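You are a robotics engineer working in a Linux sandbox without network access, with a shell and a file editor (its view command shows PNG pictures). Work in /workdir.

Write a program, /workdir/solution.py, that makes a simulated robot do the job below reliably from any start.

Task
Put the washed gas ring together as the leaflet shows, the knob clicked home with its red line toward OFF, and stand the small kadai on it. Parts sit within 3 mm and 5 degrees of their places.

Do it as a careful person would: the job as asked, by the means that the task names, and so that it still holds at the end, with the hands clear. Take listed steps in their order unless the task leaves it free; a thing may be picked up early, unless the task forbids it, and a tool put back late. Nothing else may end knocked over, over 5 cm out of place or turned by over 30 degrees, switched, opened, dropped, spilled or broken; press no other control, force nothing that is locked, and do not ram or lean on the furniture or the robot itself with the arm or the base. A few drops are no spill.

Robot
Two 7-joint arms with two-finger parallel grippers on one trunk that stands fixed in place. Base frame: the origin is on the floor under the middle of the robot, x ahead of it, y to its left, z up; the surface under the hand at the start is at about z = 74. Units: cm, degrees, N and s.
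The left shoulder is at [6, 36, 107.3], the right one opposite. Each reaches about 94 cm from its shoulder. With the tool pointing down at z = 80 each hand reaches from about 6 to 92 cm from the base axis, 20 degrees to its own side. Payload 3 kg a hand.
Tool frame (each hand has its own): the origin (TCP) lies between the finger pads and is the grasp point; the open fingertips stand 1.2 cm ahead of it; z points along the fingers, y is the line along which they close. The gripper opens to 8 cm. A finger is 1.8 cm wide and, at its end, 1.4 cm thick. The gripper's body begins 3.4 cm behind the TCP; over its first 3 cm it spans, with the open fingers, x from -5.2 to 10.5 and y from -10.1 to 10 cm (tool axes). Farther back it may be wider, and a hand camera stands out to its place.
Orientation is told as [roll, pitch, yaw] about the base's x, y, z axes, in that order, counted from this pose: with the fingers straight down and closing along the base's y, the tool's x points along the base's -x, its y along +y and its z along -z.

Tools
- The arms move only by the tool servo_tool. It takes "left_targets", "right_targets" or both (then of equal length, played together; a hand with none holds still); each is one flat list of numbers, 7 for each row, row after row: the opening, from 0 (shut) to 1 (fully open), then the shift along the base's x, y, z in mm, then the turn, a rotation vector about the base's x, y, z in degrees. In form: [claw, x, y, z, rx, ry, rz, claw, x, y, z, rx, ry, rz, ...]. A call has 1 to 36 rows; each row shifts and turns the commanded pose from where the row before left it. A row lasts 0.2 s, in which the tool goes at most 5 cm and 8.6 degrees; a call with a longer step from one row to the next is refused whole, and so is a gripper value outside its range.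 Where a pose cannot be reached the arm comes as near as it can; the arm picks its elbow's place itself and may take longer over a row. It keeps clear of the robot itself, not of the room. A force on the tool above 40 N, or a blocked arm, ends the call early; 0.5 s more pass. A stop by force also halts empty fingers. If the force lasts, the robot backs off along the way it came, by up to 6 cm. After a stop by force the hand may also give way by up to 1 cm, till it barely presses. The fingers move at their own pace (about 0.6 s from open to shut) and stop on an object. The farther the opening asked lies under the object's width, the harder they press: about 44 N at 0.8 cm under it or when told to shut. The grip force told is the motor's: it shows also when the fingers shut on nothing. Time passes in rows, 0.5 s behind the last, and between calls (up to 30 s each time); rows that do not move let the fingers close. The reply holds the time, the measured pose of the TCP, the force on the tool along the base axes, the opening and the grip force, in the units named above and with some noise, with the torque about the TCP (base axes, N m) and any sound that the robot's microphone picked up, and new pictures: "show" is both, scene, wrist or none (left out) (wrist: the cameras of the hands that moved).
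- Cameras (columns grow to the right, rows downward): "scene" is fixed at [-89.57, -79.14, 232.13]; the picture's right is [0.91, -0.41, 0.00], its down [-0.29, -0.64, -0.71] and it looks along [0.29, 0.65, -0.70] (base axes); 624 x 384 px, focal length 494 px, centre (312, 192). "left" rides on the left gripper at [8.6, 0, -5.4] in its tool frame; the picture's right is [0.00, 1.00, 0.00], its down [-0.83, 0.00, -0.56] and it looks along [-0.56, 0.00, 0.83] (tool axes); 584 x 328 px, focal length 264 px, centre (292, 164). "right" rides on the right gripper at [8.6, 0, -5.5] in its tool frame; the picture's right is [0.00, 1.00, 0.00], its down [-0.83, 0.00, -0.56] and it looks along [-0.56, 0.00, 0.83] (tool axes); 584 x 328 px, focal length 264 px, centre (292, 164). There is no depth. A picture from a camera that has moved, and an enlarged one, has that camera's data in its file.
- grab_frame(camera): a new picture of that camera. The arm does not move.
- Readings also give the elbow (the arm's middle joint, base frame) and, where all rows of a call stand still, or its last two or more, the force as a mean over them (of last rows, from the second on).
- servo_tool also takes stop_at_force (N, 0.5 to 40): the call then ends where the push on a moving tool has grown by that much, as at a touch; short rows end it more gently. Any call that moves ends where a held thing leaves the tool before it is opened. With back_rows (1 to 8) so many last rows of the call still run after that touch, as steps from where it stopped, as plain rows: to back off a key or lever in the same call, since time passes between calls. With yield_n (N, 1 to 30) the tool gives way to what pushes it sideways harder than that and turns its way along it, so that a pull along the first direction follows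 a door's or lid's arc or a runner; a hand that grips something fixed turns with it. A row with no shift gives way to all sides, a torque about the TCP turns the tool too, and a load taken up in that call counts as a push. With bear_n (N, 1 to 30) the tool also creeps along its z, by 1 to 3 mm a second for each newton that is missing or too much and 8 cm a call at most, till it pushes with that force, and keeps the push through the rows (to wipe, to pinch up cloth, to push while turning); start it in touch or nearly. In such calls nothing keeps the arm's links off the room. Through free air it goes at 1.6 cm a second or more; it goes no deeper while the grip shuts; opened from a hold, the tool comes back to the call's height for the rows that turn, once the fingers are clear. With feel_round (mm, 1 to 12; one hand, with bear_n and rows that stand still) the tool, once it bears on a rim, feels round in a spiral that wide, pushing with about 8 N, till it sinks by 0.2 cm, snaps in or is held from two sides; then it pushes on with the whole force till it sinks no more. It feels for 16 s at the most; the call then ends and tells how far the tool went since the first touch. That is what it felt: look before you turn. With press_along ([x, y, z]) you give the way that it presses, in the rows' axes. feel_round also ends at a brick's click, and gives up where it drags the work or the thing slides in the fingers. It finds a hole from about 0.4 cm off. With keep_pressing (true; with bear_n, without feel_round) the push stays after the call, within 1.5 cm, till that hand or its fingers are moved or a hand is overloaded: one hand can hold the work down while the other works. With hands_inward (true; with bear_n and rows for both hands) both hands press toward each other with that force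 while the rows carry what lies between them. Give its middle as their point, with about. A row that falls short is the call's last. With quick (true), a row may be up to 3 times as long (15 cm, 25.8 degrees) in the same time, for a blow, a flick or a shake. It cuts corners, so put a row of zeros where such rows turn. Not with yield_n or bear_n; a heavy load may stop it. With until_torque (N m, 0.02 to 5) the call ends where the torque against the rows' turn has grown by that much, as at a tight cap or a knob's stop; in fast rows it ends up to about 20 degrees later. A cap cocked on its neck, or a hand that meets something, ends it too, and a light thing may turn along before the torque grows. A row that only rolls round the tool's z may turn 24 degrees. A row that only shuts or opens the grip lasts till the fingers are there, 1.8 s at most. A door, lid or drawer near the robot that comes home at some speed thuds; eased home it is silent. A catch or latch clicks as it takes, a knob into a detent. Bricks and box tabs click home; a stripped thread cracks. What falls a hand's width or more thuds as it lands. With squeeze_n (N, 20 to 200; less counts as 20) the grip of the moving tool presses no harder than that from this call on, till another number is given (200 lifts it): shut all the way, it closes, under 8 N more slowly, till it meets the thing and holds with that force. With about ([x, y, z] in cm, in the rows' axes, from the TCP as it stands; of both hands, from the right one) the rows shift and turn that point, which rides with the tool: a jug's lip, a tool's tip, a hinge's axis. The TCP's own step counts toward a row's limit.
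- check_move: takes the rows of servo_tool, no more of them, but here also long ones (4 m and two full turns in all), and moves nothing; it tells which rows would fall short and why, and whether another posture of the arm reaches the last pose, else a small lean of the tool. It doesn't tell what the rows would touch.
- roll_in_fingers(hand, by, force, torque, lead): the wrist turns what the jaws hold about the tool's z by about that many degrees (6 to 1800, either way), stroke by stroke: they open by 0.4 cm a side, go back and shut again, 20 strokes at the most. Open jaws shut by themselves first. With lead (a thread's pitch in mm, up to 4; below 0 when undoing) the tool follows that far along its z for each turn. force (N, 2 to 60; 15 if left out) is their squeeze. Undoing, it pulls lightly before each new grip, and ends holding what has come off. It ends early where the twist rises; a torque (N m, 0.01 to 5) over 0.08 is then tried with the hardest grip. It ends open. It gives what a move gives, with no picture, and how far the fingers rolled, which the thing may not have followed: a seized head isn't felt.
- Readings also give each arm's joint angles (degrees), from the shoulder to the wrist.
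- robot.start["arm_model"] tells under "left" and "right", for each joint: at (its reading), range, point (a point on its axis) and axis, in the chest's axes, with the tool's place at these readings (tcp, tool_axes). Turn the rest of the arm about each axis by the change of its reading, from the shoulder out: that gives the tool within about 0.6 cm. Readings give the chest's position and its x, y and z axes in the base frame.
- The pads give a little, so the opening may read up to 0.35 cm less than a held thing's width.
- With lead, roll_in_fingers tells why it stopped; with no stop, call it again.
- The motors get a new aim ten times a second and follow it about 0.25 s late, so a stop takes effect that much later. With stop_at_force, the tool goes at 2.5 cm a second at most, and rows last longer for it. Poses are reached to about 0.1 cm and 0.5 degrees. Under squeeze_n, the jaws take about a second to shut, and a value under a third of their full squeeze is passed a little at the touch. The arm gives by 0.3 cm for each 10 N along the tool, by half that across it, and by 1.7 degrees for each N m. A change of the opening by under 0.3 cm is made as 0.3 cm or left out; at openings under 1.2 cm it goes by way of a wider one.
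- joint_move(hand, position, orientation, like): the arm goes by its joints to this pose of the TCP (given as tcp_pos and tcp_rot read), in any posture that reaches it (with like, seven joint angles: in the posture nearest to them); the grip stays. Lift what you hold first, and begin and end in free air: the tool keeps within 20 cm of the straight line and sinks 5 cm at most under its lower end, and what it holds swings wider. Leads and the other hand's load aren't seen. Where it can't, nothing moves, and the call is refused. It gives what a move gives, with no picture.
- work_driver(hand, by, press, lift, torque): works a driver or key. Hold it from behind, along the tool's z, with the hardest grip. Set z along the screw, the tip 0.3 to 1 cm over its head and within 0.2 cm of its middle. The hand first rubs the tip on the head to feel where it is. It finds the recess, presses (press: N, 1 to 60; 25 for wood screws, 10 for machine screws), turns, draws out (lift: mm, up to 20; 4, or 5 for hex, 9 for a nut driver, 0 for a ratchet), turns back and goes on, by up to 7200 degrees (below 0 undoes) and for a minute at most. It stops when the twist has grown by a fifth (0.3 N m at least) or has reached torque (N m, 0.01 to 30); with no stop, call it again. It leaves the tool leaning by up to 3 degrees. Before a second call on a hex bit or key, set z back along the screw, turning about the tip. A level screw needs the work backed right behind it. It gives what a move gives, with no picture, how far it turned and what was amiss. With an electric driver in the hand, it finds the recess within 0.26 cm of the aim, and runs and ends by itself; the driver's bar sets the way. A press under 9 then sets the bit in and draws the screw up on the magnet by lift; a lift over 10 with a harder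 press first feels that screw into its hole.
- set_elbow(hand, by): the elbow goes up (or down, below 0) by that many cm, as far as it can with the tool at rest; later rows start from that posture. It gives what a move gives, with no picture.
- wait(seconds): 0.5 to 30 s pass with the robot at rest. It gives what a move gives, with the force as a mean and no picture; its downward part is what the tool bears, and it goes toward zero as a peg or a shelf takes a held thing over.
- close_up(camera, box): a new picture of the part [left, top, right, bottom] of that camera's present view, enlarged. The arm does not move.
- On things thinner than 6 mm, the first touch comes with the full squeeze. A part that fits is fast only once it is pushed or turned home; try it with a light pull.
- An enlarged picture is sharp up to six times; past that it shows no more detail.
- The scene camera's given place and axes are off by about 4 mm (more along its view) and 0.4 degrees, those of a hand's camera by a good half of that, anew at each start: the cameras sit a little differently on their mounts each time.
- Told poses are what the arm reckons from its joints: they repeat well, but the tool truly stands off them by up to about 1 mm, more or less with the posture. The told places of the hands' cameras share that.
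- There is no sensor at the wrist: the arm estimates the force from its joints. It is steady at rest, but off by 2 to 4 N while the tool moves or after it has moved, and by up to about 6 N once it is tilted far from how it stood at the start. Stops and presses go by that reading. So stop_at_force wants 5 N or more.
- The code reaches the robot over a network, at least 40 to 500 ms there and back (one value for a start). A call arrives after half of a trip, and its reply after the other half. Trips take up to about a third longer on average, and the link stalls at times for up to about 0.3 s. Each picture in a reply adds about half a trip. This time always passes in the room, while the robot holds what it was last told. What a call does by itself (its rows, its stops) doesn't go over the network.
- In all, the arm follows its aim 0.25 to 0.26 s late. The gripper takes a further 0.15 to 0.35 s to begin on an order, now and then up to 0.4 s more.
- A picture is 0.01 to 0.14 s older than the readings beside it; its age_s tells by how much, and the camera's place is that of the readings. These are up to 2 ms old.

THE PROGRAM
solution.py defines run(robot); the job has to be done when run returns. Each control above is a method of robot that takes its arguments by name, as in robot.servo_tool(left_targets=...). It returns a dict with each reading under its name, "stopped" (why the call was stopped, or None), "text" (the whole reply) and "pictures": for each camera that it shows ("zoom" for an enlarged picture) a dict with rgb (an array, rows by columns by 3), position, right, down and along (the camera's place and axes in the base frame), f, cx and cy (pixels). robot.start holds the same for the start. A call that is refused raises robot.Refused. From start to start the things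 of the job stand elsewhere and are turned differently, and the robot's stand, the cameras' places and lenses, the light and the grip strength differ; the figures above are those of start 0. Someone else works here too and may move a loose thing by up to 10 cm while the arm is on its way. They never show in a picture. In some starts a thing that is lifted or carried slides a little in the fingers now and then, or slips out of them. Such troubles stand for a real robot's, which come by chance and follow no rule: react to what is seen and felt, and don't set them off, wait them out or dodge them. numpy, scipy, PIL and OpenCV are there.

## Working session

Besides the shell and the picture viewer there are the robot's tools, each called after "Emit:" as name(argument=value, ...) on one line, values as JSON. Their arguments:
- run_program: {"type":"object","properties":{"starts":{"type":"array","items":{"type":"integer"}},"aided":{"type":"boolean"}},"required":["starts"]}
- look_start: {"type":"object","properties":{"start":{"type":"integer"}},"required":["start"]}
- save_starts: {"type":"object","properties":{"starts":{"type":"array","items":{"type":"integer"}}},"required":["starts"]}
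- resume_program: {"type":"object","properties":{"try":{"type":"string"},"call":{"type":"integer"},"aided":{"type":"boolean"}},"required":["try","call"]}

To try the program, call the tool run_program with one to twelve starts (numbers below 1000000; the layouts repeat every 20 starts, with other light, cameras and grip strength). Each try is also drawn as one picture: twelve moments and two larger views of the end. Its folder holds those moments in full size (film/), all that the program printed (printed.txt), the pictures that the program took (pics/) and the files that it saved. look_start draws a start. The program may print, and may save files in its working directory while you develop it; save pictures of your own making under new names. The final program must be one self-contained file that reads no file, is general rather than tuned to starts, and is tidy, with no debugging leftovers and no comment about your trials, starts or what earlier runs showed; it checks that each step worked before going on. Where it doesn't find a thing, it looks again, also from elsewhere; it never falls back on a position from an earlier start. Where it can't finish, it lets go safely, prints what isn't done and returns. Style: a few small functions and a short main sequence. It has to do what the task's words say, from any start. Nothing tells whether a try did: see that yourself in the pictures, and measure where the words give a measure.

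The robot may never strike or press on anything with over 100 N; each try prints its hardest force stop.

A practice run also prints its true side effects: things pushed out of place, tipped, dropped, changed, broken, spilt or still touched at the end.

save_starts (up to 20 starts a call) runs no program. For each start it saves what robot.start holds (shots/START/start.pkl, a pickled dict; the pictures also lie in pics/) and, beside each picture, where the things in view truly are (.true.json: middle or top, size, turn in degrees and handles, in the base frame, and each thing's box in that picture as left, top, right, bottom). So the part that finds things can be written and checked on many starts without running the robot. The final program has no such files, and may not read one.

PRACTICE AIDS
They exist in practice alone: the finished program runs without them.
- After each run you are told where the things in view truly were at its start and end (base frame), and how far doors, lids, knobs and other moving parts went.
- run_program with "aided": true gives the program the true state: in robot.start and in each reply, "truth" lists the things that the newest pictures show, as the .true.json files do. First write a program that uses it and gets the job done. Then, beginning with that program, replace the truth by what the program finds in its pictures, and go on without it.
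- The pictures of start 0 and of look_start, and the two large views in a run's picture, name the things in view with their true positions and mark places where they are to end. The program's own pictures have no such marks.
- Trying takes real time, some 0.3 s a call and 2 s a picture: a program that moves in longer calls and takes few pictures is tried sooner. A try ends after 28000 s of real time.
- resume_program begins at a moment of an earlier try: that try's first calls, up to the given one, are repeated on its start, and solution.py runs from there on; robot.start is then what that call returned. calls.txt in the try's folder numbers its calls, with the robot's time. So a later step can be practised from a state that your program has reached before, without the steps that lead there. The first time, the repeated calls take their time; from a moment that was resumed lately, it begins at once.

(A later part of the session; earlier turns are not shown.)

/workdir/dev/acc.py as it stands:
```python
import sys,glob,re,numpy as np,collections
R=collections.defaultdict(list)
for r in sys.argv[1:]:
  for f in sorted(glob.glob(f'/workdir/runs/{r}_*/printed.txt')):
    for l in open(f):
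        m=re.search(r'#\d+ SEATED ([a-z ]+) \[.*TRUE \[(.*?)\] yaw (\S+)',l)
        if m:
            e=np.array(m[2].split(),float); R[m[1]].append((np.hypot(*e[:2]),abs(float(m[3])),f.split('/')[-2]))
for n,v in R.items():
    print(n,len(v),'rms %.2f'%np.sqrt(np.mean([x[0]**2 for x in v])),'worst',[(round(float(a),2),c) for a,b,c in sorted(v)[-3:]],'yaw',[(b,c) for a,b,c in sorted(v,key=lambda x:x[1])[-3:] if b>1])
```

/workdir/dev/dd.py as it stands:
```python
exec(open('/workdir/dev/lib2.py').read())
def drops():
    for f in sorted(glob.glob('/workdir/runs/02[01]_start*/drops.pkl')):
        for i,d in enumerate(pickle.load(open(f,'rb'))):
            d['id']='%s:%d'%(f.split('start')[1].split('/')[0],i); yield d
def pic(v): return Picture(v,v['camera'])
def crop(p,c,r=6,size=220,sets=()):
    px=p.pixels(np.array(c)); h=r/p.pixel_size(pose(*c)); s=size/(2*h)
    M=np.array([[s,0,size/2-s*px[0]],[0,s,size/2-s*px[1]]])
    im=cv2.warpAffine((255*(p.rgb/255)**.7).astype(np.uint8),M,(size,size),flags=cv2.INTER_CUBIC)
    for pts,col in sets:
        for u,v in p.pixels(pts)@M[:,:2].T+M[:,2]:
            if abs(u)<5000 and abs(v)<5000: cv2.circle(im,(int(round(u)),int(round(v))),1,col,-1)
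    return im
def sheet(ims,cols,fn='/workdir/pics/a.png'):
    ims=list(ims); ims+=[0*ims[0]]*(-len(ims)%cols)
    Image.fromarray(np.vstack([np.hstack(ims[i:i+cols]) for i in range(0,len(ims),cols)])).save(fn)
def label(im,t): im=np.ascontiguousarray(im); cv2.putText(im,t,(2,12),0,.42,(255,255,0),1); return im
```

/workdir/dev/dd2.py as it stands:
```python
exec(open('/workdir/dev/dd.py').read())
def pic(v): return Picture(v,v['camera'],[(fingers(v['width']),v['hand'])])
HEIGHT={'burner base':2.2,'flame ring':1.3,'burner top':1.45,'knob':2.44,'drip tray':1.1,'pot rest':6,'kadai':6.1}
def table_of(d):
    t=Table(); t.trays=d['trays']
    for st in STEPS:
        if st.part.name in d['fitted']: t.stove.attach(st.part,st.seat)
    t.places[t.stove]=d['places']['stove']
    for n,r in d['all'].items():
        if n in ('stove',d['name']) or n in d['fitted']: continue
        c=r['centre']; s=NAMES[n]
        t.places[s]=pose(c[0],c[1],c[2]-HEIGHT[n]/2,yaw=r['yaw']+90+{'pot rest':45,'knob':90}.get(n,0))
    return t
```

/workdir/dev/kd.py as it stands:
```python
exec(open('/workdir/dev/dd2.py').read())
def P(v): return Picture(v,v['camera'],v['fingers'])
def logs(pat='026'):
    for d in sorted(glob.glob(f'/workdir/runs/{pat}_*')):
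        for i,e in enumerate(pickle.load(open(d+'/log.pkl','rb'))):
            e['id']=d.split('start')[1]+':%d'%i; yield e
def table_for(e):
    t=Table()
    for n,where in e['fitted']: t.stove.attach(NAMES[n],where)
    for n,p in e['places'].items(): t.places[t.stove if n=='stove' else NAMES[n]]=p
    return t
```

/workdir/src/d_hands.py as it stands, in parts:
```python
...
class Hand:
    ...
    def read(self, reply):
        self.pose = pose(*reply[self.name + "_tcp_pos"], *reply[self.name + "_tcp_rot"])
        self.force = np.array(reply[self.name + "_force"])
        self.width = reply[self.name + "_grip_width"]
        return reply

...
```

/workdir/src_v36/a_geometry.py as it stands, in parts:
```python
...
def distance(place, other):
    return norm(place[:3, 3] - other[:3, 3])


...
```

```bash
cd /workdir; cat src/a_geometry.py src/c_vision.py
```

```text
"""Put the gas ring together as the leaflet shows and stand the kadai on it.

Units are cm and degrees; a pose is a 4 x 4 matrix in the base frame. Things are
found by fitting their edges to the pictures of the hand cameras.
"""
from contextlib import suppress
from copy import copy
from itertools import product
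from operator import itemgetter

import cv2
import numpy as np
from numpy.linalg import inv, norm
from scipy.ndimage import map_coordinates
from scipy.optimize import least_squares
from scipy.spatial.transform import Rotation


# ---------------------------------------------------------------- geometry


def pose(x=0.0, y=0.0, z=0.0, roll=0.0, pitch=0.0, yaw=0.0):
    matrix = np.eye(4)
    matrix[:3, :3] = Rotation.from_euler("xyz", [roll, pitch, yaw], degrees=True).as_matrix()
    matrix[:3, 3] = x, y, z
    return matrix


def apply(matrix, points):
    return np.asarray(points) @ matrix[:3, :3].T + matrix[:3, 3]


def shifted(place, shifts):
    """The place moved by each of the shifts (base axes)."""
    places = np.tile(place, (len(shifts), 1, 1))
    places[:, :3, 3] += shifts
    return places


def raised(place, height):
    return pose(z=height) @ place


def upright(place):
    return pose(*place[:3, 3], yaw=yaw_of(place))


def distance(place, other):
    return norm(place[:3, 3] - other[:3, 3])


def bearing_of(vector):
    return np.degrees(np.arctan2(vector[1], vector[0]))


def yaw_of(matrix):
    return bearing_of(matrix[:, 0])


def tilt_of(matrix):
    return np.degrees(np.arccos(np.clip(matrix[2, 2], -1, 1)))


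def wrap(angle, period=360):
    return (angle + period / 2) % period - period / 2


def span(reach, step):
    return np.arange(-round(reach / step), round(reach / step) + 1) * step


def grid(xs, ys, zs=(0,)):
    return np.stack(np.meshgrid(xs, ys, zs), -1).reshape(-1, 3)


def ring(radius, z, x=0.0, y=0.0):
    """A level circle as an edge: an array of short strokes (n, 2, 3)."""
    count = int(np.clip(14 * radius, 12, 120))
    angle = np.linspace(0, 2 * np.pi, count, endpoint=False)[:, None] + [0, 0.01]
    return np.stack([x + radius * np.cos(angle), y + radius * np.sin(angle), z + 0 * angle], -1)


def line(start, end, count=8):
    """A straight edge as an array of short strokes (n, 2, 3)."""
    share = (np.arange(count)[:, None] + [0.5, 0.51]) / count
    return np.add(start, share[..., None] * np.subtract(end, start))


def copies(edges, count):
    """The edges repeated evenly round the z axis."""
    return np.vstack([apply(pose(yaw=360 * k / count), edges) for k in range(count)])


def tube(inner, outer, bottom, top, x=0.0, y=0.0):
    return x, y, 0, 0, inner or -1, outer, bottom, top


def block(x0, x1, y0, y1, bottom, top):
    return (x0 + x1) / 2, (y0 + y1) / 2, abs(x1 - x0) / 2 - 0.1, abs(y1 - y0) / 2 - 0.1, -1, 0.1, bottom, top


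def side_gap(solid, points):
    """How far the points lie outside the outline of a tube or block."""
    out = norm(np.maximum(abs(points[..., :2] - solid[:2]) - solid[2:4], 0), axis=-1)
    return np.maximum(out - solid[5], solid[4] - out)


def hidden(points, eye, solids, place, margin):
    """Which of the points the solids at this place hide from the eye."""
    points, behind = apply(inv(place), points), np.zeros(len(points), bool)
    rays = apply(inv(place), eye) - points + 1e-6
    across = norm(rays[:, :2], axis=1)
    for solid in np.array(solids):
        enters, leaves = np.sort((solid[6:, None] - points[:, 2]) / rays[:, 2], axis=0)
        nearest = ((solid[:2] - points[:, :2]) * rays[:, :2]).sum(1) / across ** 2
        half = (norm(solid[2:4]) + solid[5] + margin) / across
        first, last = np.maximum(enters, nearest - half).clip(0.005), np.minimum(leaves, nearest + half).clip(None, 1)
        crossings = points + np.linspace(first, last, 10)[1:, :, None] * rays
        behind |= (side_gap(solid, crossings) < margin).any(0) & (first < last)
    return behind


# ---------------------------------------------------------------- seeing

RANDOM = np.random.default_rng(0)


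class Picture:
    """One picture together with the pose of the camera that took it and the bodies of the fingers in it."""

    def __init__(self, data, camera, fingers=()):
        self.camera, self.eye, self.fingers = camera, camera[:3, 3], fingers
        self.f, self.centre = data["f"], np.array([data["cx"], data["cy"]]) - 0.5
        self.rgb = data["rgb"].astype(np.float32)
        self.colours = {colour: colour(self.rgb) for colour in (red, brass, plain)}
        self.soft = cv2.GaussianBlur(np.sqrt(self.rgb), (0, 0), 1.0)
        gx, gy = np.gradient(self.soft, axis=(1, 0))
        xx, yy, xy = (gx * gx).sum(2), (gy * gy).sum(2), (gx * gy).sum(2)
        slope = xx + yy + 1e-6
        disc = cv2.getStructuringElement(cv2.MORPH_ELLIPSE, (5, 5))
        ridge = cv2.morphologyEx(slope ** 0.5, cv2.MORPH_TOPHAT, disc) ** 2
        weight = ridge / (ridge + 0.002 + 0.04 * slope) / slope       # shading and highlights make no ridges
        self.grain = cv2.GaussianBlur(np.dstack([xx - yy, 2 * xy]) * weight[..., None], (0, 0), 1.0)

    def pixels(self, points):
        seen = apply(inv(self.camera), points)
        return self.centre + self.f * seen[..., :2] / np.maximum(seen[..., 2:], 0.1)

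    def shows(self, points, margin=4):
        pixels = self.pixels(points)
        return ((pixels > margin) & (pixels < np.array(self.rgb.shape[1::-1]) - margin)).all(-1)

    def pixel_size(self, place):
        return distance(place, self.camera) / self.f

    def traces(self, points, places):
        """Columns and rows at which the points of a thing show, for each of many places of it."""
        seen = np.float32(inv(self.camera)[:3] @ places) @ np.float32(np.c_[points, np.ones(len(points))].T)
        scale = np.float32(self.f) / np.maximum(seen[:, 2], 0.1)
        return seen[:, 0] * scale + np.float32(self.centre[0]), seen[:, 1] * scale + np.float32(self.centre[1])

    def agreement(self, edges, places):
        """For each place, how well the picture shows these edges (1 at best)."""
        scores = []
        for some in batches(places):
            (u, v), (u1, v1) = self.traces(edges[:, 0], some), self.traces(edges[:, 1], some)
            a, b, grain = u1 - u, v1 - v, cv2.remap(self.grain, u, v, cv2.INTER_LINEAR)
            along = (b * b - a * a) * grain[..., 0] - 2 * a * b * grain[..., 1]
            scores.append((along / (a * a + b * b + 1e-9)).mean(1))
        return np.concatenate(scores)

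    def colour_match(self, shape, places):
        """For each place, how well the picture shows the shape's colour (1 at best)."""
        shares = [cv2.remap(self.colours[shape.colour], *self.traces(shape.patch[:, 0], some), cv2.INTER_LINEAR).mean(1)
                  for some in batches(places)]
        return 0.2 + 0.8 * np.minimum(np.concatenate(shares) / shape.share, 1)

    def visible(self, edges, shape, place, others):
        """Those of the shape's edges that are in view; others are the bodies of other things."""
        points = apply(place, edges[:, 0])
        clear = self.shows(points)
        for bodies, margin in ((shape.bodies_at(place), -0.03), ([*others, *self.fingers], 0.15)):
            for body in bodies:
                clear &= ~hidden(points, self.eye, *body, margin)
        return edges[clear]

    def nearest_edges(self, strokes, reach):
        """For each stroke, the strongest edge within reach pixels across it: pixel, normal, weight."""
        start, end = self.pixels(strokes).transpose(1, 0, 2)
        normal = (end - start)[:, ::-1] * [1, -1] / norm(end - start, axis=1)[:, None]
        steps = span(reach + 1, 0.5)
        across = (start[:, None] + steps[:, None] * normal[:, None]).astype(np.float32)
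        profile = cv2.remap(self.soft, across, None, cv2.INTER_LINEAR, borderMode=cv2.BORDER_REPLICATE)
        slope, steps = norm(profile[:, 2:] - profile[:, :-2], axis=2), steps[2:-2]
        before, here, after = slope[:, :-2], slope[:, 1:-1], slope[:, 2:]
        peaks = here * (here > before) * (here >= after)
        best = np.arange(len(start)), (np.sqrt(peaks) * np.exp(-(steps / reach) ** 2)).argmax(1)
        fine = 0.25 * (before - after)[best] / np.minimum((before - 2 * here + after)[best], -1e-6)
        offset = steps[best[1]] + np.clip(fine, -0.25, 0.25)
        return start + offset[:, None] * normal, normal, np.clip(peaks[best] / 0.3, 0, 1)


def batches(places):
    return np.array_split(places, len(places) // 2000 + 1)


def views_of(pictures, shape, place, others, kind="sharp"):
    """Pairs of a picture and the edges of this kind that it should show of the shape at about this place."""
    views = [(picture, picture.visible(getattr(shape.face(place, picture.eye), kind), shape, place, others))
             for picture in pictures]
    return [(picture, edges) for picture, edges in views if len(edges) >= 10]


def agreement(views, places):
    scores = [picture.agreement(edges, places) for picture, edges in views]
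    return np.average(scores, axis=0, weights=[len(edges) for _, edges in views])


def climb(views, guess, spread, pivot=None):
    """The pose that agrees best with the views, out of many drawn ever closer round the best so far.

    The spread tells how far it may be shifted along and turned about the axes of the pivot (or its own).
    """
    pivot, places = guess if pivot is None else pivot, guess[None]
    for scale, count in ((1, 20000), (0.3, 6000), (0.1, 4000)):
        count //= len(views) ** 2
        changes = RANDOM.normal(size=(count, 6)) * spread * scale * RANDOM.uniform(0.3, 1.2, (count, 1)) ** 2
        moves = shifted(pose(), changes[:, :3])
        moves[:, :3, :3] = Rotation.from_rotvec(changes[:, 3:], degrees=True).as_matrix()
        places = pivot @ moves @ inv(pivot) @ places[RANDOM.integers(len(places), size=count)]
        scores = agreement(views, places) - 0.04 * norm(places[:, :3, 3] - guess[:3, 3], axis=1)
        places = places[np.argsort(scores)[-40:]]
    return places[-1]


def fit(views, guess, slack, pivot=None):
    """The pose close to the guess that lays the edges on the pictures; the slack is told like a spread."""
    pivot, change = guess if pivot is None else pivot, np.zeros(6)

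    def moved(change):
        return pivot @ pose(*change) @ inv(pivot) @ guess

    def misfit(change, matches, reach):
        place = moved(change)
        miss = np.concatenate([weight * ((picture.pixels(apply(place, edges[:, 0])) - found) * normal).sum(1)
                               for (picture, edges), (found, normal, weight) in zip(views, matches)])
        return np.r_[miss / np.sqrt(np.hypot(1, miss * 5 / reach)), change / slack]

    for reach in (4, 3, 2) if views else ():
        matches = [picture.nearest_edges(apply(moved(change), edges), reach) for picture, edges in views]
        change = least_squares(misfit, change, method="lm", max_nfev=60, args=(matches, reach)).x
    return moved(change)


def measure(pictures, shape, guess, others, slack, spread=None, pivot=None, least=0.1, coloured=True):
    """A score for how well the pictures show the shape about the guess, and its pose there."""
    views = views_of(pictures, shape, guess, others, "edges")
    if spread and views:
        guess = climb(views, guess, spread, pivot)
    views = views_of(pictures, shape, guess, others)
    if sum(len(edges) for _, edges in views) < least * len(shape.sharp):
        return 0, guess
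    place, colours = fit(views, guess, slack, pivot), []
    coloured &= abs(place[2, 2]) > 0.6      # a face that stands on edge mirrors the tray
    for picture, patch in views_of(pictures, shape, place, others, "patch"):
        face = shape.face(place, picture.eye)
        if coloured and len(patch) > 0.7 * len(face.patch):
            colours.append(picture.colour_match(face, place[None])[0])
    return (agreement(views, place[None])[0] * max(colours, default=1) if views else 0), place


def likely_places(picture, shape, edges, places, before=None):
    """The few places at which the picture best shows these edges of the shape, and the one before did not."""
    for some in (edges[::len(edges) // 12], edges):
        scores = picture.agreement(some, places) - (before.agreement(some, places).clip(0) if before else 0)
        scores *= picture.colour_match(shape, places)
        best = np.argsort(scores)[-3000:]
        scores, places = scores[best], places[best]
    return spaced(scores, places, 5)


def spaced(scores, places, count):
    """The best few of the places that lie at least 2 cm apart, each with its score."""
    scores, places, best = np.array(scores), np.array(places), []
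    while len(best) < count and scores.max(initial=0) > 0.1:
        best.append((scores.max(), places[scores.argmax()]))
        scores[norm(places[:, :2, 3] - best[-1][1][:2, 3], axis=1) < 2] = 0
    return best


def best_turn(picture, shape, place):
    if not shape.face(place, picture.eye).period:
        return place
    places = place @ np.array([pose(yaw=yaw) for yaw in span(shape.period / 2, shape.period / 600)])
    return places[(picture.agreement(shape.edges, places) * picture.colour_match(shape, places)).argmax()]


def best_of(sightings):
    return max(sightings, key=itemgetter(0), default=(0, None))
```

```bash
cd /workdir; ls runs/*/log.pkl | wc -l; ls runs/*/log.pkl | tr '\n' ' '; echo; grep -E "kadai" runs/048_start727/printed.txt | cut -c1-190 | head -50; ls dev
```

```text
45
runs/005_start17/log.pkl runs/005_start3/log.pkl runs/005_start4/log.pkl runs/005_start8/log.pkl runs/010_start1/log.pkl runs/011_start1/log.pkl runs/012_start0/log.pkl runs/012_start1/log.pkl runs/012_start5/log.pkl runs/012_start9/log.pkl runs/013_start1/log.pkl runs/014_start0/log.pkl runs/014_start2/log.pkl runs/014_start3/log.pkl runs/014_start4/log.pkl runs/015_start1/log.pkl runs/015_start3/log.pkl runs/016_start0/log.pkl runs/016_start2/log.pkl runs/016_start3/log.pkl runs/016_start4/log.pkl runs/016_start5/log.pkl runs/016_start6/log.pkl runs/017_start3/log.pkl runs/017_start4/log.pkl runs/017_start5/log.pkl runs/017_start6/log.pkl runs/017_start7/log.pkl runs/017_start8/log.pkl runs/018_start4/log.pkl runs/026_start20/log.pkl runs/026_start23/log.pkl runs/026_start28/log.pkl runs/026_start29/log.pkl runs/026_start34/log.pkl runs/026_start35/log.pkl runs/026_start37/log.pkl runs/026_start38/log.pkl runs/026_start39/log.pkl runs/026_start41/log.pkl runs/026_start42/log.pkl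 runs/026_start44/log.pkl runs/048_start107/log.pkl runs/048_start727/log.pkl runs/048_start732/log.pkl 
   8.9 #6 survey kadai [69.83 -21.70 74.40 | 0.0 -0.0 0.7] err [-0.17  0.3   0.  ] yaw 0.7 truetilt 0
 278.4 #209 grip kadai right [62.16 -23.32 77.90 | -19.0 -0.0 102.0] seat [69.19 7.55 85.99 | 0.0 0.0 -10.7] lean 19 z 3.50 clear 2.0
 283.4 #212    see r o044 kadai score 0.59 vis 0.76 [69.94 -21.98 74.41 | -0.0 0.0 1.2]  err [-0.06  0.02  0.01] yaw 1.2 truetilt 0
 290.0 #215    see r o045 kadai score 0.65 vis 0.52 [69.98 -21.84 74.37 | 0.0 -0.0 1.0]  err [-0.02  0.16 -0.03] yaw 1.0 truetilt 0
 298.0 #220    see r o046 kadai score 0.71 vis 0.28 [69.96 -21.81 76.34 | -0.5 -0.5 1.1]  err [ 0.06 -0.01 -0.06] yaw 0.1 truetilt 0
 305.2 #225    see r o047 kadai score 0.76 vis 0.27 [67.33 11.49 91.77 | 0.9 -0.2 -10.3]  err [0.03 0.19 0.17] yaw 0.7 truetilt 1
 307.7 #229    see r o049 kadai score 0.77 vis 0.27 [69.18 7.42 89.17 | -0.4 0.2 -11.9]  err [-0.02  0.12  0.07] yaw 1.1 truetilt 1
 319.6 #237    see r o050 kadai score 0.61 vis 0.78 [68.97 7.16 86.01 | -0.0 0.0 -13.1]  err [-0.23 -0.04  0.01] yaw -0.1 truetilt 0
 319.6 #237 NOT SEATED kadai [-0.18 -0.30 0.03 | -0.0 0.0 -1.7] TRUE [ 0.01 -0.28  0.  ] yaw -2 tilt 0
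 319.6 #238 grip kadai right [61.13 7.42 89.51 | -19.0 0.0 88.1] seat [69.20 7.42 85.98 | 0.0 0.0 -11.4] lean 19 z 3.50 clear 2.0
 322.8 #241    see r o051 kadai score 0.60 vis 0.78 [68.94 7.19 85.99 | -0.0 0.0 -13.1]  err [-0.26 -0.01 -0.01] yaw -0.1 truetilt 0
 330.3 #245    see r o052 kadai score 0.64 vis 0.52 [69.25 7.39 85.94 | 0.0 -0.0 -9.5]  err [ 0.05  0.19 -0.06] yaw 3.5 truetilt 0
 338.2 #250    see r o053 kadai score 0.76 vis 0.26 [69.22 7.39 88.03 | -0.1 -0.2 -13.3]  err [0.02 0.09 0.03] yaw -0.3 truetilt 0
 341.5 #254    see r o054 kadai score 0.77 vis 0.26 [67.47 11.44 91.63 | 0.2 -0.0 -11.4]  err [0.07 0.14 0.03] yaw 0.6 truetilt 0
 343.9 #258    see r o056 kadai score 0.75 vis 0.26 [69.17 7.45 89.21 | 0.2 -0.0 -11.6]  err [0.07 0.15 0.01] yaw 0.4 truetilt 0
 355.5 #266    see r o057 kadai score 0.62 vis 0.78 [68.89 7.28 86.02 | -0.0 0.0 -12.5]  err [-0.21 -0.12  0.02] yaw -0.5 truetilt 0
 355.5 #266 NOT SEATED kadai [-0.28 -0.20 0.04 | -0.0 0.0 -1.1] TRUE [-0.12 -0.1   0.  ] yaw -1 tilt 0
 355.5 #267 grip kadai right [61.05 7.45 89.52 | -19.0 0.0 88.8] seat [69.20 7.42 85.98 | 0.0 0.0 -11.4] lean 19 z 3.50 clear 2.0
 358.8 #270    see r o058 kadai score 0.60 vis 0.78 [68.91 7.30 85.99 | 0.0 0.0 -11.4]  err [-0.19 -0.1  -0.01] yaw 0.6 truetilt 0
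 365.2 #273    see r o059 kadai score 0.64 vis 0.52 [69.17 7.49 85.98 | 0.0 -0.0 -8.9]  err [ 0.07  0.09 -0.02] yaw 3.1 truetilt 0
 373.3 #278    see r o060 kadai score 0.75 vis 0.27 [69.17 7.51 88.04 | -0.1 -0.2 -11.1]  err [0.07 0.11 0.14] yaw -0.1 truetilt 1
 376.5 #282    see r o061 kadai score 0.76 vis 0.27 [67.32 11.41 91.68 | -0.1 -0.2 -11.6]  err [0.02 0.11 0.08] yaw 0.4 truetilt 0
 379.0 #286    see r o063 kadai score 0.76 vis 0.27 [69.27 7.38 89.18 | -0.2 0.1 -11.7]  err [0.07 0.08 0.08] yaw 0.3 truetilt 0
 390.8 #294    see r o064 kadai score 0.60 vis 0.78 [68.91 7.32 86.02 | -0.0 0.0 -12.2]  err [-0.19  0.02  0.02] yaw -0.2 truetilt 0
 390.8 #294 NOT SEATED kadai [-0.27 -0.16 0.04 | -0.0 0.0 -0.7] TRUE [-0.1 -0.2  0. ] yaw -1 tilt 0
 390.8 #295 grip kadai right [61.07 7.44 89.52 | -19.0 -0.0 89.1] seat [69.20 7.42 85.98 | 0.0 0.0 -11.4] lean 19 z 3.50 clear 2.0
 393.8 #298    see r o065 kadai score 0.60 vis 0.78 [68.90 7.28 85.95 | 0.0 0.0 -11.2]  err [-0.2  -0.02 -0.05] yaw 0.8 truetilt 0
 400.4 #301    see r o066 kadai score 0.65 vis 0.53 [69.15 7.47 85.94 | 0.0 -0.0 -10.9]  err [ 0.05  0.17 -0.06] yaw 1.1 truetilt 0
 408.6 #306    see r o067 kadai score 0.78 vis 0.27 [69.18 7.57 88.03 | 0.2 -0.3 -11.4]  err [0.08 0.17 0.13] yaw -0.4 truetilt 0
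 411.9 #310    see r o068 kadai score 0.76 vis 0.27 [67.31 11.40 91.67 | -0.1 -0.1 -11.7]  err [ 0.01  0.1  -0.03] yaw 0.3 truetilt 0
 414.5 #314    see r o070 kadai score 0.76 vis 0.28 [69.20 7.44 89.16 | 0.1 -0.2 -11.3]  err [-0.    0.14  0.06] yaw 0.7 truetilt 0
 426.3 #322    see r o071 kadai score 0.59 vis 0.78 [68.96 7.29 86.04 | 0.0 0.0 -12.3]  err [-0.24 -0.01  0.04] yaw -0.3 truetilt 0
 426.3 #322 NOT SEATED kadai [-0.21 -0.18 0.06 | 0.0 0.0 -0.8] TRUE [-0.01 -0.18  0.  ] yaw -1 tilt 0
 426.3 #323 grip kadai right [61.13 7.42 89.54 | -19.0 -0.0 89.0] seat [69.20 7.42 85.98 | 0.0 0.0 -11.4] lean 19 z 3.50 clear 2.0
 429.4 #326    see r o072 kadai score 0.61 vis 0.78 [68.96 7.26 86.03 | 0.0 0.0 -12.2]  err [-0.24 -0.04  0.03] yaw -0.2 truetilt 0
 436.0 #329    see r o073 kadai score 0.62 vis 0.52 [69.20 7.45 85.94 | 0.0 -0.0 -10.7]  err [ 0.    0.15 -0.06] yaw 1.3 truetilt 0
 444.0 #334    see r o074 kadai score 0.76 vis 0.26 [69.27 7.35 88.03 | 0.2 -0.2 -12.1]  err [0.07 0.15 0.03] yaw -0.1 truetilt 0
 447.5 #338    see r o075 kadai score 0.78 vis 0.26 [67.27 11.54 91.63 | 0.1 -0.0 -11.5]  err [-0.03  0.14  0.03] yaw -0.5 truetilt 0
 450.0 #342    see r o077 kadai score 0.77 vis 0.26 [69.32 7.42 89.23 | 0.1 -0.1 -11.5]  err [0.12 0.12 0.03] yaw -0.5 truetilt 0
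 461.3 #350    see r o078 kadai score 0.62 vis 0.78 [68.96 7.28 86.00 | -0.0 0.0 -10.9]  err [-0.24 -0.02  0.  ] yaw 0.1 truetilt 0
 461.3 #350 NOT SEATED kadai [-0.20 -0.19 0.02 | -0.0 0.0 0.6] TRUE [-0.01 -0.18  0.  ] yaw 0 tilt 0
 461.3 #351 grip kadai right [61.12 7.23 89.50 | -19.0 0.0 90.4] seat [69.20 7.42 85.98 | 0.0 0.0 -11.4] lean 19 z 3.50 clear 2.0
 464.5 #354    see r o079 kadai score 0.60 vis 0.78 [68.96 7.25 86.01 | -0.0 0.0 -9.3]  err [-0.24 -0.05  0.01] yaw 1.7 truetilt 0
 471.1 #357    see r o080 kadai score 0.66 vis 0.52 [69.21 7.43 85.94 | 0.0 -0.0 -8.3]  err [ 0.01  0.13 -0.06] yaw 2.7 truetilt 0
 479.1 #362    see r o081 kadai score 0.75 vis 0.29 [69.16 7.67 88.05 | -0.6 -0.7 -9.3]  err [0.06 0.07 0.25] yaw -0.3 truetilt 1
 482.5 #366    see r o082 kadai score 0.76 vis 0.29 [67.37 11.44 91.69 | -0.0 -0.3 -11.5]  err [-0.03  0.14  0.09] yaw 1.5 truetilt 0
 484.9 #370    see r o084 kadai score 0.76 vis 0.29 [69.29 7.41 89.15 | -0.1 0.0 -11.5]  err [-0.01  0.11  0.05] yaw 1.5 truetilt 0
 496.2 #378    see r o085 kadai score 0.60 vis 0.79 [68.93 7.23 85.99 | -0.0 0.0 -12.7]  err [-0.27 -0.07 -0.01] yaw 0.3 truetilt 0
 496.2 #378 NOT SEATED kadai [-0.23 -0.24 0.01 | -0.0 0.0 -1.2] TRUE [-0.01 -0.18  0.  ] yaw -2 tilt 0
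 496.2 #379 grip kadai right [61.09 7.43 89.49 | -19.0 0.0 88.6] seat [69.20 7.42 85.98 | 0.0 0.0 -11.4] lean 19 z 3.50 clear 2.0
acc.py
ba.py
bad.pkl
base.py
build.sh
build_edge.sh
c1.py
cal.pkl
cal.py
chk.py
d1.py
d2.py
d3.py
d4.py
d5.py
d6.py
dd.py
dd2.py
dec.py
dec2.py
dl.py
drops.py
e1.py
e2.py
e3.py
e4.py
e5.py
e6.py
e7.py
e8.py
ed.py
edge.py
ends.sh
exe.py
exk.py
exs.png
exs.py
fing.pkl
fing.py
fing2.py
fing3.pkl
fing3.py
fp.py
geo.py
geo2.py
gr.py
gr1.py
gr2.py
gr3.py
h1.py
h2.py
hooks.py
inject.py
k1.py
k2.py
k3.py
kd.py
kd1.py
lib.py
lib2.py
m1.png
m1.py
m2.png
m3.png
mont.py
n1.py
ov.py
own.py
pick.py
plate.py
r26.pkl
r5608.pkl
reach.py
res26.py
res5608.py
s2.py
s3.py
s4.py
s41.py
s5.py
seq.py
spots.pkl
spots2.pkl
stack.py
sum.sh
surveys.pkl
sv.py
t1.py
t2.py
tools.py
u1.py
u2.py
v1.py
```

```bash
cd /workdir; ls runs/048_start727 | head -5; cat dev/kd1.py | head -60; python3 - <<'E'
from PIL import Image
import glob
fs=[glob.glob(f'/workdir/runs/048_start727/**/{n}*.jpg',recursive=True)[0] for n in ('o044','o045','o050','o052')]
ims=[Image.open(f) for f in fs]
print([i.size for i in ims])
w,h=ims[0].size
M=Image.new('RGB',(2*w,2*h))
for k,i in enumerate(ims): M.paste(i.resize((w,h)),((k%2)*w,(k//2)*h))
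M.save('/workdir/dev/m1.png')
E
```

```text
calls.txt
film
film.png
log.pkl
o001_drip_tray.jpg
exec(open('/workdir/dev/kd.py').read())
ims=[]
for e in logs():
    if e['name']=='kadai' and e['kind']=='refine' and e['zoom']:
        T=e['truth'][0]; r=e['result']; dy=wrap(yaw_of(r)-yaw_of(T),180); h=distance(e['hand'],T)
        print(e['id'],'%.0f'%h,'%.1f'%dy,end=' | ')
        if abs(dy)>1.2:
            z=P(e['zoom']); U=pose(*r[:3,3],yaw=yaw_of(T))
            for s in (1,-1):
                c=apply(U,(0,s*10.3,5.5))
                if z.shows(c,-15): ims.append(label(crop(z,c,4,300,[(apply(U,KADAI.sharp[:,0]),(255,0,255))]),'%s %.0f %.1f'%(e['id'],h,dy)))
sheet(ims[:18],6)
[(584, 328), (584, 328), (584, 328), (584, 328)]
```

View /workdir/dev/m1.png

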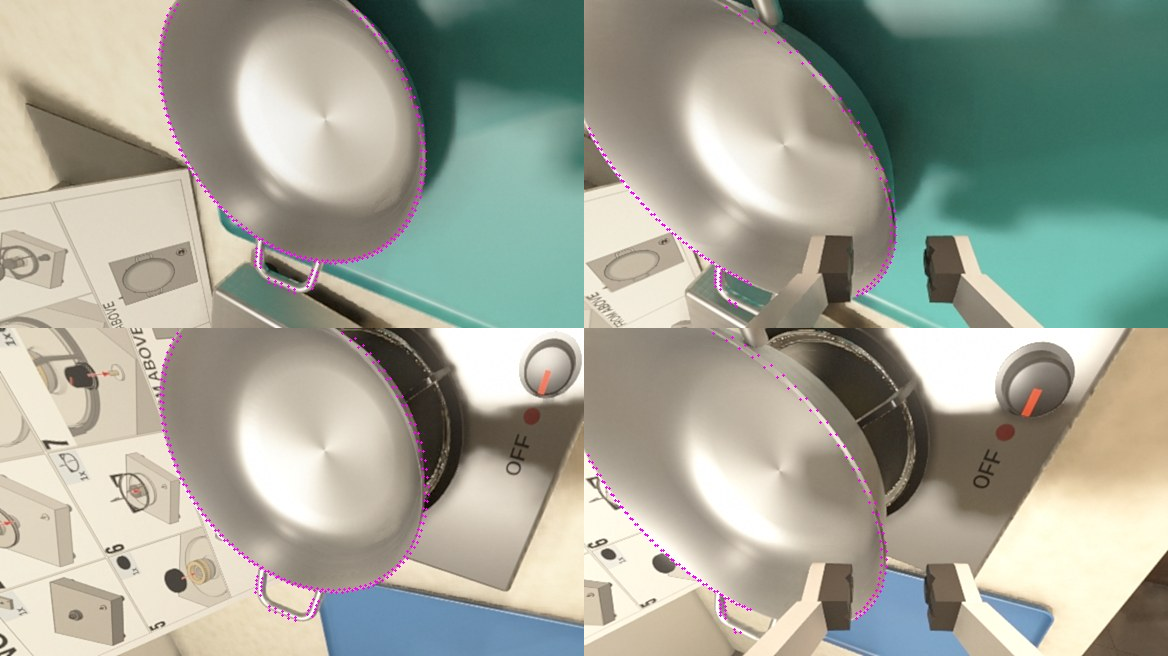

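```bash
cd /workdir; cat dev/kd.py; python3 dev/acc.py 027 028 029 030 031 032 033 034 035 036 037 038 039 040 041 042 043 044 048; grep -l TRUE runs/*/printed.txt | cut -d/ -f2 | cut -c1-3 | uniq -c | tr '\n' ' '
```

```text
exec(open('/workdir/dev/dd2.py').read())
def P(v): return Picture(v,v['camera'],v['fingers'])
def logs(pat='026'):
    for d in sorted(glob.glob(f'/workdir/runs/{pat}_*')):
        for i,e in enumerate(pickle.load(open(d+'/log.pkl','rb'))):
            e['id']=d.split('start')[1]+':%d'%i; yield e
def table_for(e):
    t=Table()
    for n,where in e['fitted']: t.stove.attach(NAMES[n],where)
    for n,p in e['places'].items(): t.places[t.stove if n=='stove' else NAMES[n]]=p
    return t
drip tray 44 rms 0.11 worst [(0.17, '028_start50'), (0.19, '027_start28'), (0.22, '037_start61')] yaw []
burner base 40 rms 0.08 worst [(0.13, '027_start45'), (0.14, '028_start26'), (0.15, '028_start51')] yaw []
flame ring 38 rms 0.10 worst [(0.18, '048_start107'), (0.18, '048_start732'), (0.19, '027_start38')] yaw []
burner top 35 rms 0.13 worst [(0.24, '037_start67'), (0.24, '028_start51'), (0.25, '028_start24')] yaw []
pot rest 35 rms 0.11 worst [(0.14, '037_start54'), (0.15, '028_start51'), (0.16, '027_start28')] yaw []
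knob 37 rms 0.08 worst [(0.15, '027_start41'), (0.15, '037_start61'), (0.15, '027_start46')] yaw [(2.0, '027_start29'), (2.0, '037_start54'), (2.0, '048_start107')]
kadai 33 rms 0.12 worst [(0.2, '037_start57'), (0.24, '048_start107'), (0.25, '028_start48')] yaw [(2.0, '037_start61'), (2.0, '048_start107'), (3.0, '048_start732')]
      6 016       6 017       5 019       1 020       9 021       1 022       4 024       8 025      12 026      12 027       8 028       4 029       4 030       1 036      12 037       1 041       3 048 
```

```bash
cd /workdir; cat dev/dd2.py | head -40; cat > dev/kb.py <<'E'
exec(open('/workdir/dev/kd.py').read())
import sys
rows={}
for pat in sys.argv[1:]:
  for e in logs(pat):
    if e['name']=='kadai' and e['zoom'] and e['truth'] is not None:
        T=e['truth'][0]; r=e['result']
        H=e['hand']; out=(H[:3,3]-T[:3,3]); out[2]=0; out/=norm(out); tang=H[:3,0].copy(); tang[2]=0; tang-=out*(tang@out); tang/=norm(tang)
        d=r[:3,3]-T[:3,3]
        key=(e['kind'],'far' if distance(H,T)>15 else 'near', 'stove' if T[2,3]>85 else 'tray')
        rows.setdefault(key,{}).setdefault(e['id'].split(':')[0]+e['side'][0],[]).append((d@out,d@tang,d[2]))
for k,v in rows.items():
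    print(k)
    a=np.array([np.mean(x,0) for x in v.values()])
    print('  ',' '.join('%s(%.2f %.2f)'%(n,*np.mean(x,0)[:2]) for n,x in v.items()))
    print('   mean',a.mean(0).round(2),'sd',a.std(0).round(2))
E
python3 dev/kb.py 026 048
```

```text
exec(open('/workdir/dev/dd.py').read())
def pic(v): return Picture(v,v['camera'],[(fingers(v['width']),v['hand'])])
HEIGHT={'burner base':2.2,'flame ring':1.3,'burner top':1.45,'knob':2.44,'drip tray':1.1,'pot rest':6,'kadai':6.1}
def table_of(d):
    t=Table(); t.trays=d['trays']
    for st in STEPS:
        if st.part.name in d['fitted']: t.stove.attach(st.part,st.seat)
    t.places[t.stove]=d['places']['stove']
    for n,r in d['all'].items():
        if n in ('stove',d['name']) or n in d['fitted']: continue
        c=r['centre']; s=NAMES[n]
        t.places[s]=pose(c[0],c[1],c[2]-HEIGHT[n]/2,yaw=r['yaw']+90+{'pot rest':45,'knob':90}.get(n,0))
    return t
('refine', 'far', 'tray')
   20l(-0.11 -0.27) 23r(0.06 -0.09) 28r(0.02 -0.09) 29l(0.02 0.01) 34r(0.02 -0.09) 35l(0.13 0.02) 37r(0.05 -0.13) 38l(0.02 -0.07) 39l(0.06 0.00) 41l(0.02 -0.06) 42l(0.08 0.06) 44l(0.10 0.05) 107r(-0.01 0.05) 727r(-0.01 0.16) 732l(-0.05 -0.01)
   mean [ 0.03 -0.03  0.04] sd [0.06 0.1  0.05]
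('refine', 'near', 'tray')
   20l(-0.18 -0.13) 23r(0.07 -0.05) 28r(0.03 -0.07) 29l(0.01 -0.13) 34r(0.04 -0.08) 35l(0.04 -0.00) 37r(0.00 -0.02) 38l(0.01 -0.08) 39l(0.03 0.00) 41l(-0.01 -0.03) 42l(-0.14 0.13) 44l(0.01 0.03) 107r(-0.01 0.05) 727r(-0.02 0.16) 732l(-0.05 -0.01)
   mean [-0.01 -0.02  0.01] sd [0.06 0.08 0.05]
('find_in_hand', 'near', 'tray')
   20l(-0.21 -0.11) 23r(-0.09 0.03) 28r(0.04 -0.08) 29l(-0.07 -0.03) 34r(-0.02 -0.04) 35l(0.02 0.03) 37r(0.17 0.19) 38l(-0.05 -0.06) 39l(-0.02 0.02) 41l(-0.01 -0.02) 42l(0.01 0.01) 44l(-0.06 0.01) 107r(0.03 0.15) 727r(-0.06 -0.02) 732l(-0.05 0.02)
   mean [-0.02  0.01  0.14] sd [0.08 0.08 0.1 ]
('find_in_hand', 'near', 'stove')
   20l(-0.12 -0.11) 23r(0.03 -0.01) 28r(0.01 -0.04) 29l(-0.05 0.04) 34r(0.01 -0.01) 35l(-0.02 0.01) 37r(0.06 0.05) 38l(0.02 -0.04) 39l(0.04 -0.00) 41l(-0.06 -0.02) 42l(-0.03 0.03) 44l(-0.05 0.03) 107r(-0.04 0.06) 727r(-0.04 0.12) 732l(-0.03 -0.04)
   mean [-0.02  0.    0.14] sd [0.05 0.05 0.05]
('refine', 'far', 'stove')
   20l(-0.07 -0.28) 23r(0.05 -0.09) 28r(0.04 -0.09) 29l(-0.04 -0.09) 34r(-0.01 -0.07) 35l(0.07 0.05) 37r(0.02 -0.03) 38l(-0.02 -0.07) 39l(-0.02 -0.05) 41l(-0.03 -0.07) 42l(0.02 -0.01) 44l(0.03 0.07) 107r(0.18 0.13) 727r(0.12 0.03) 732l(0.08 -0.21)
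   mean [ 0.03 -0.05  0.04] sd [0.06 0.1  0.06]
('refine', 'near', 'stove')
   727r(-0.02 0.14) 732l(-0.05 -0.07)
   mean [-0.03  0.04 -0.02] sd [0.01 0.1  0.03]
```

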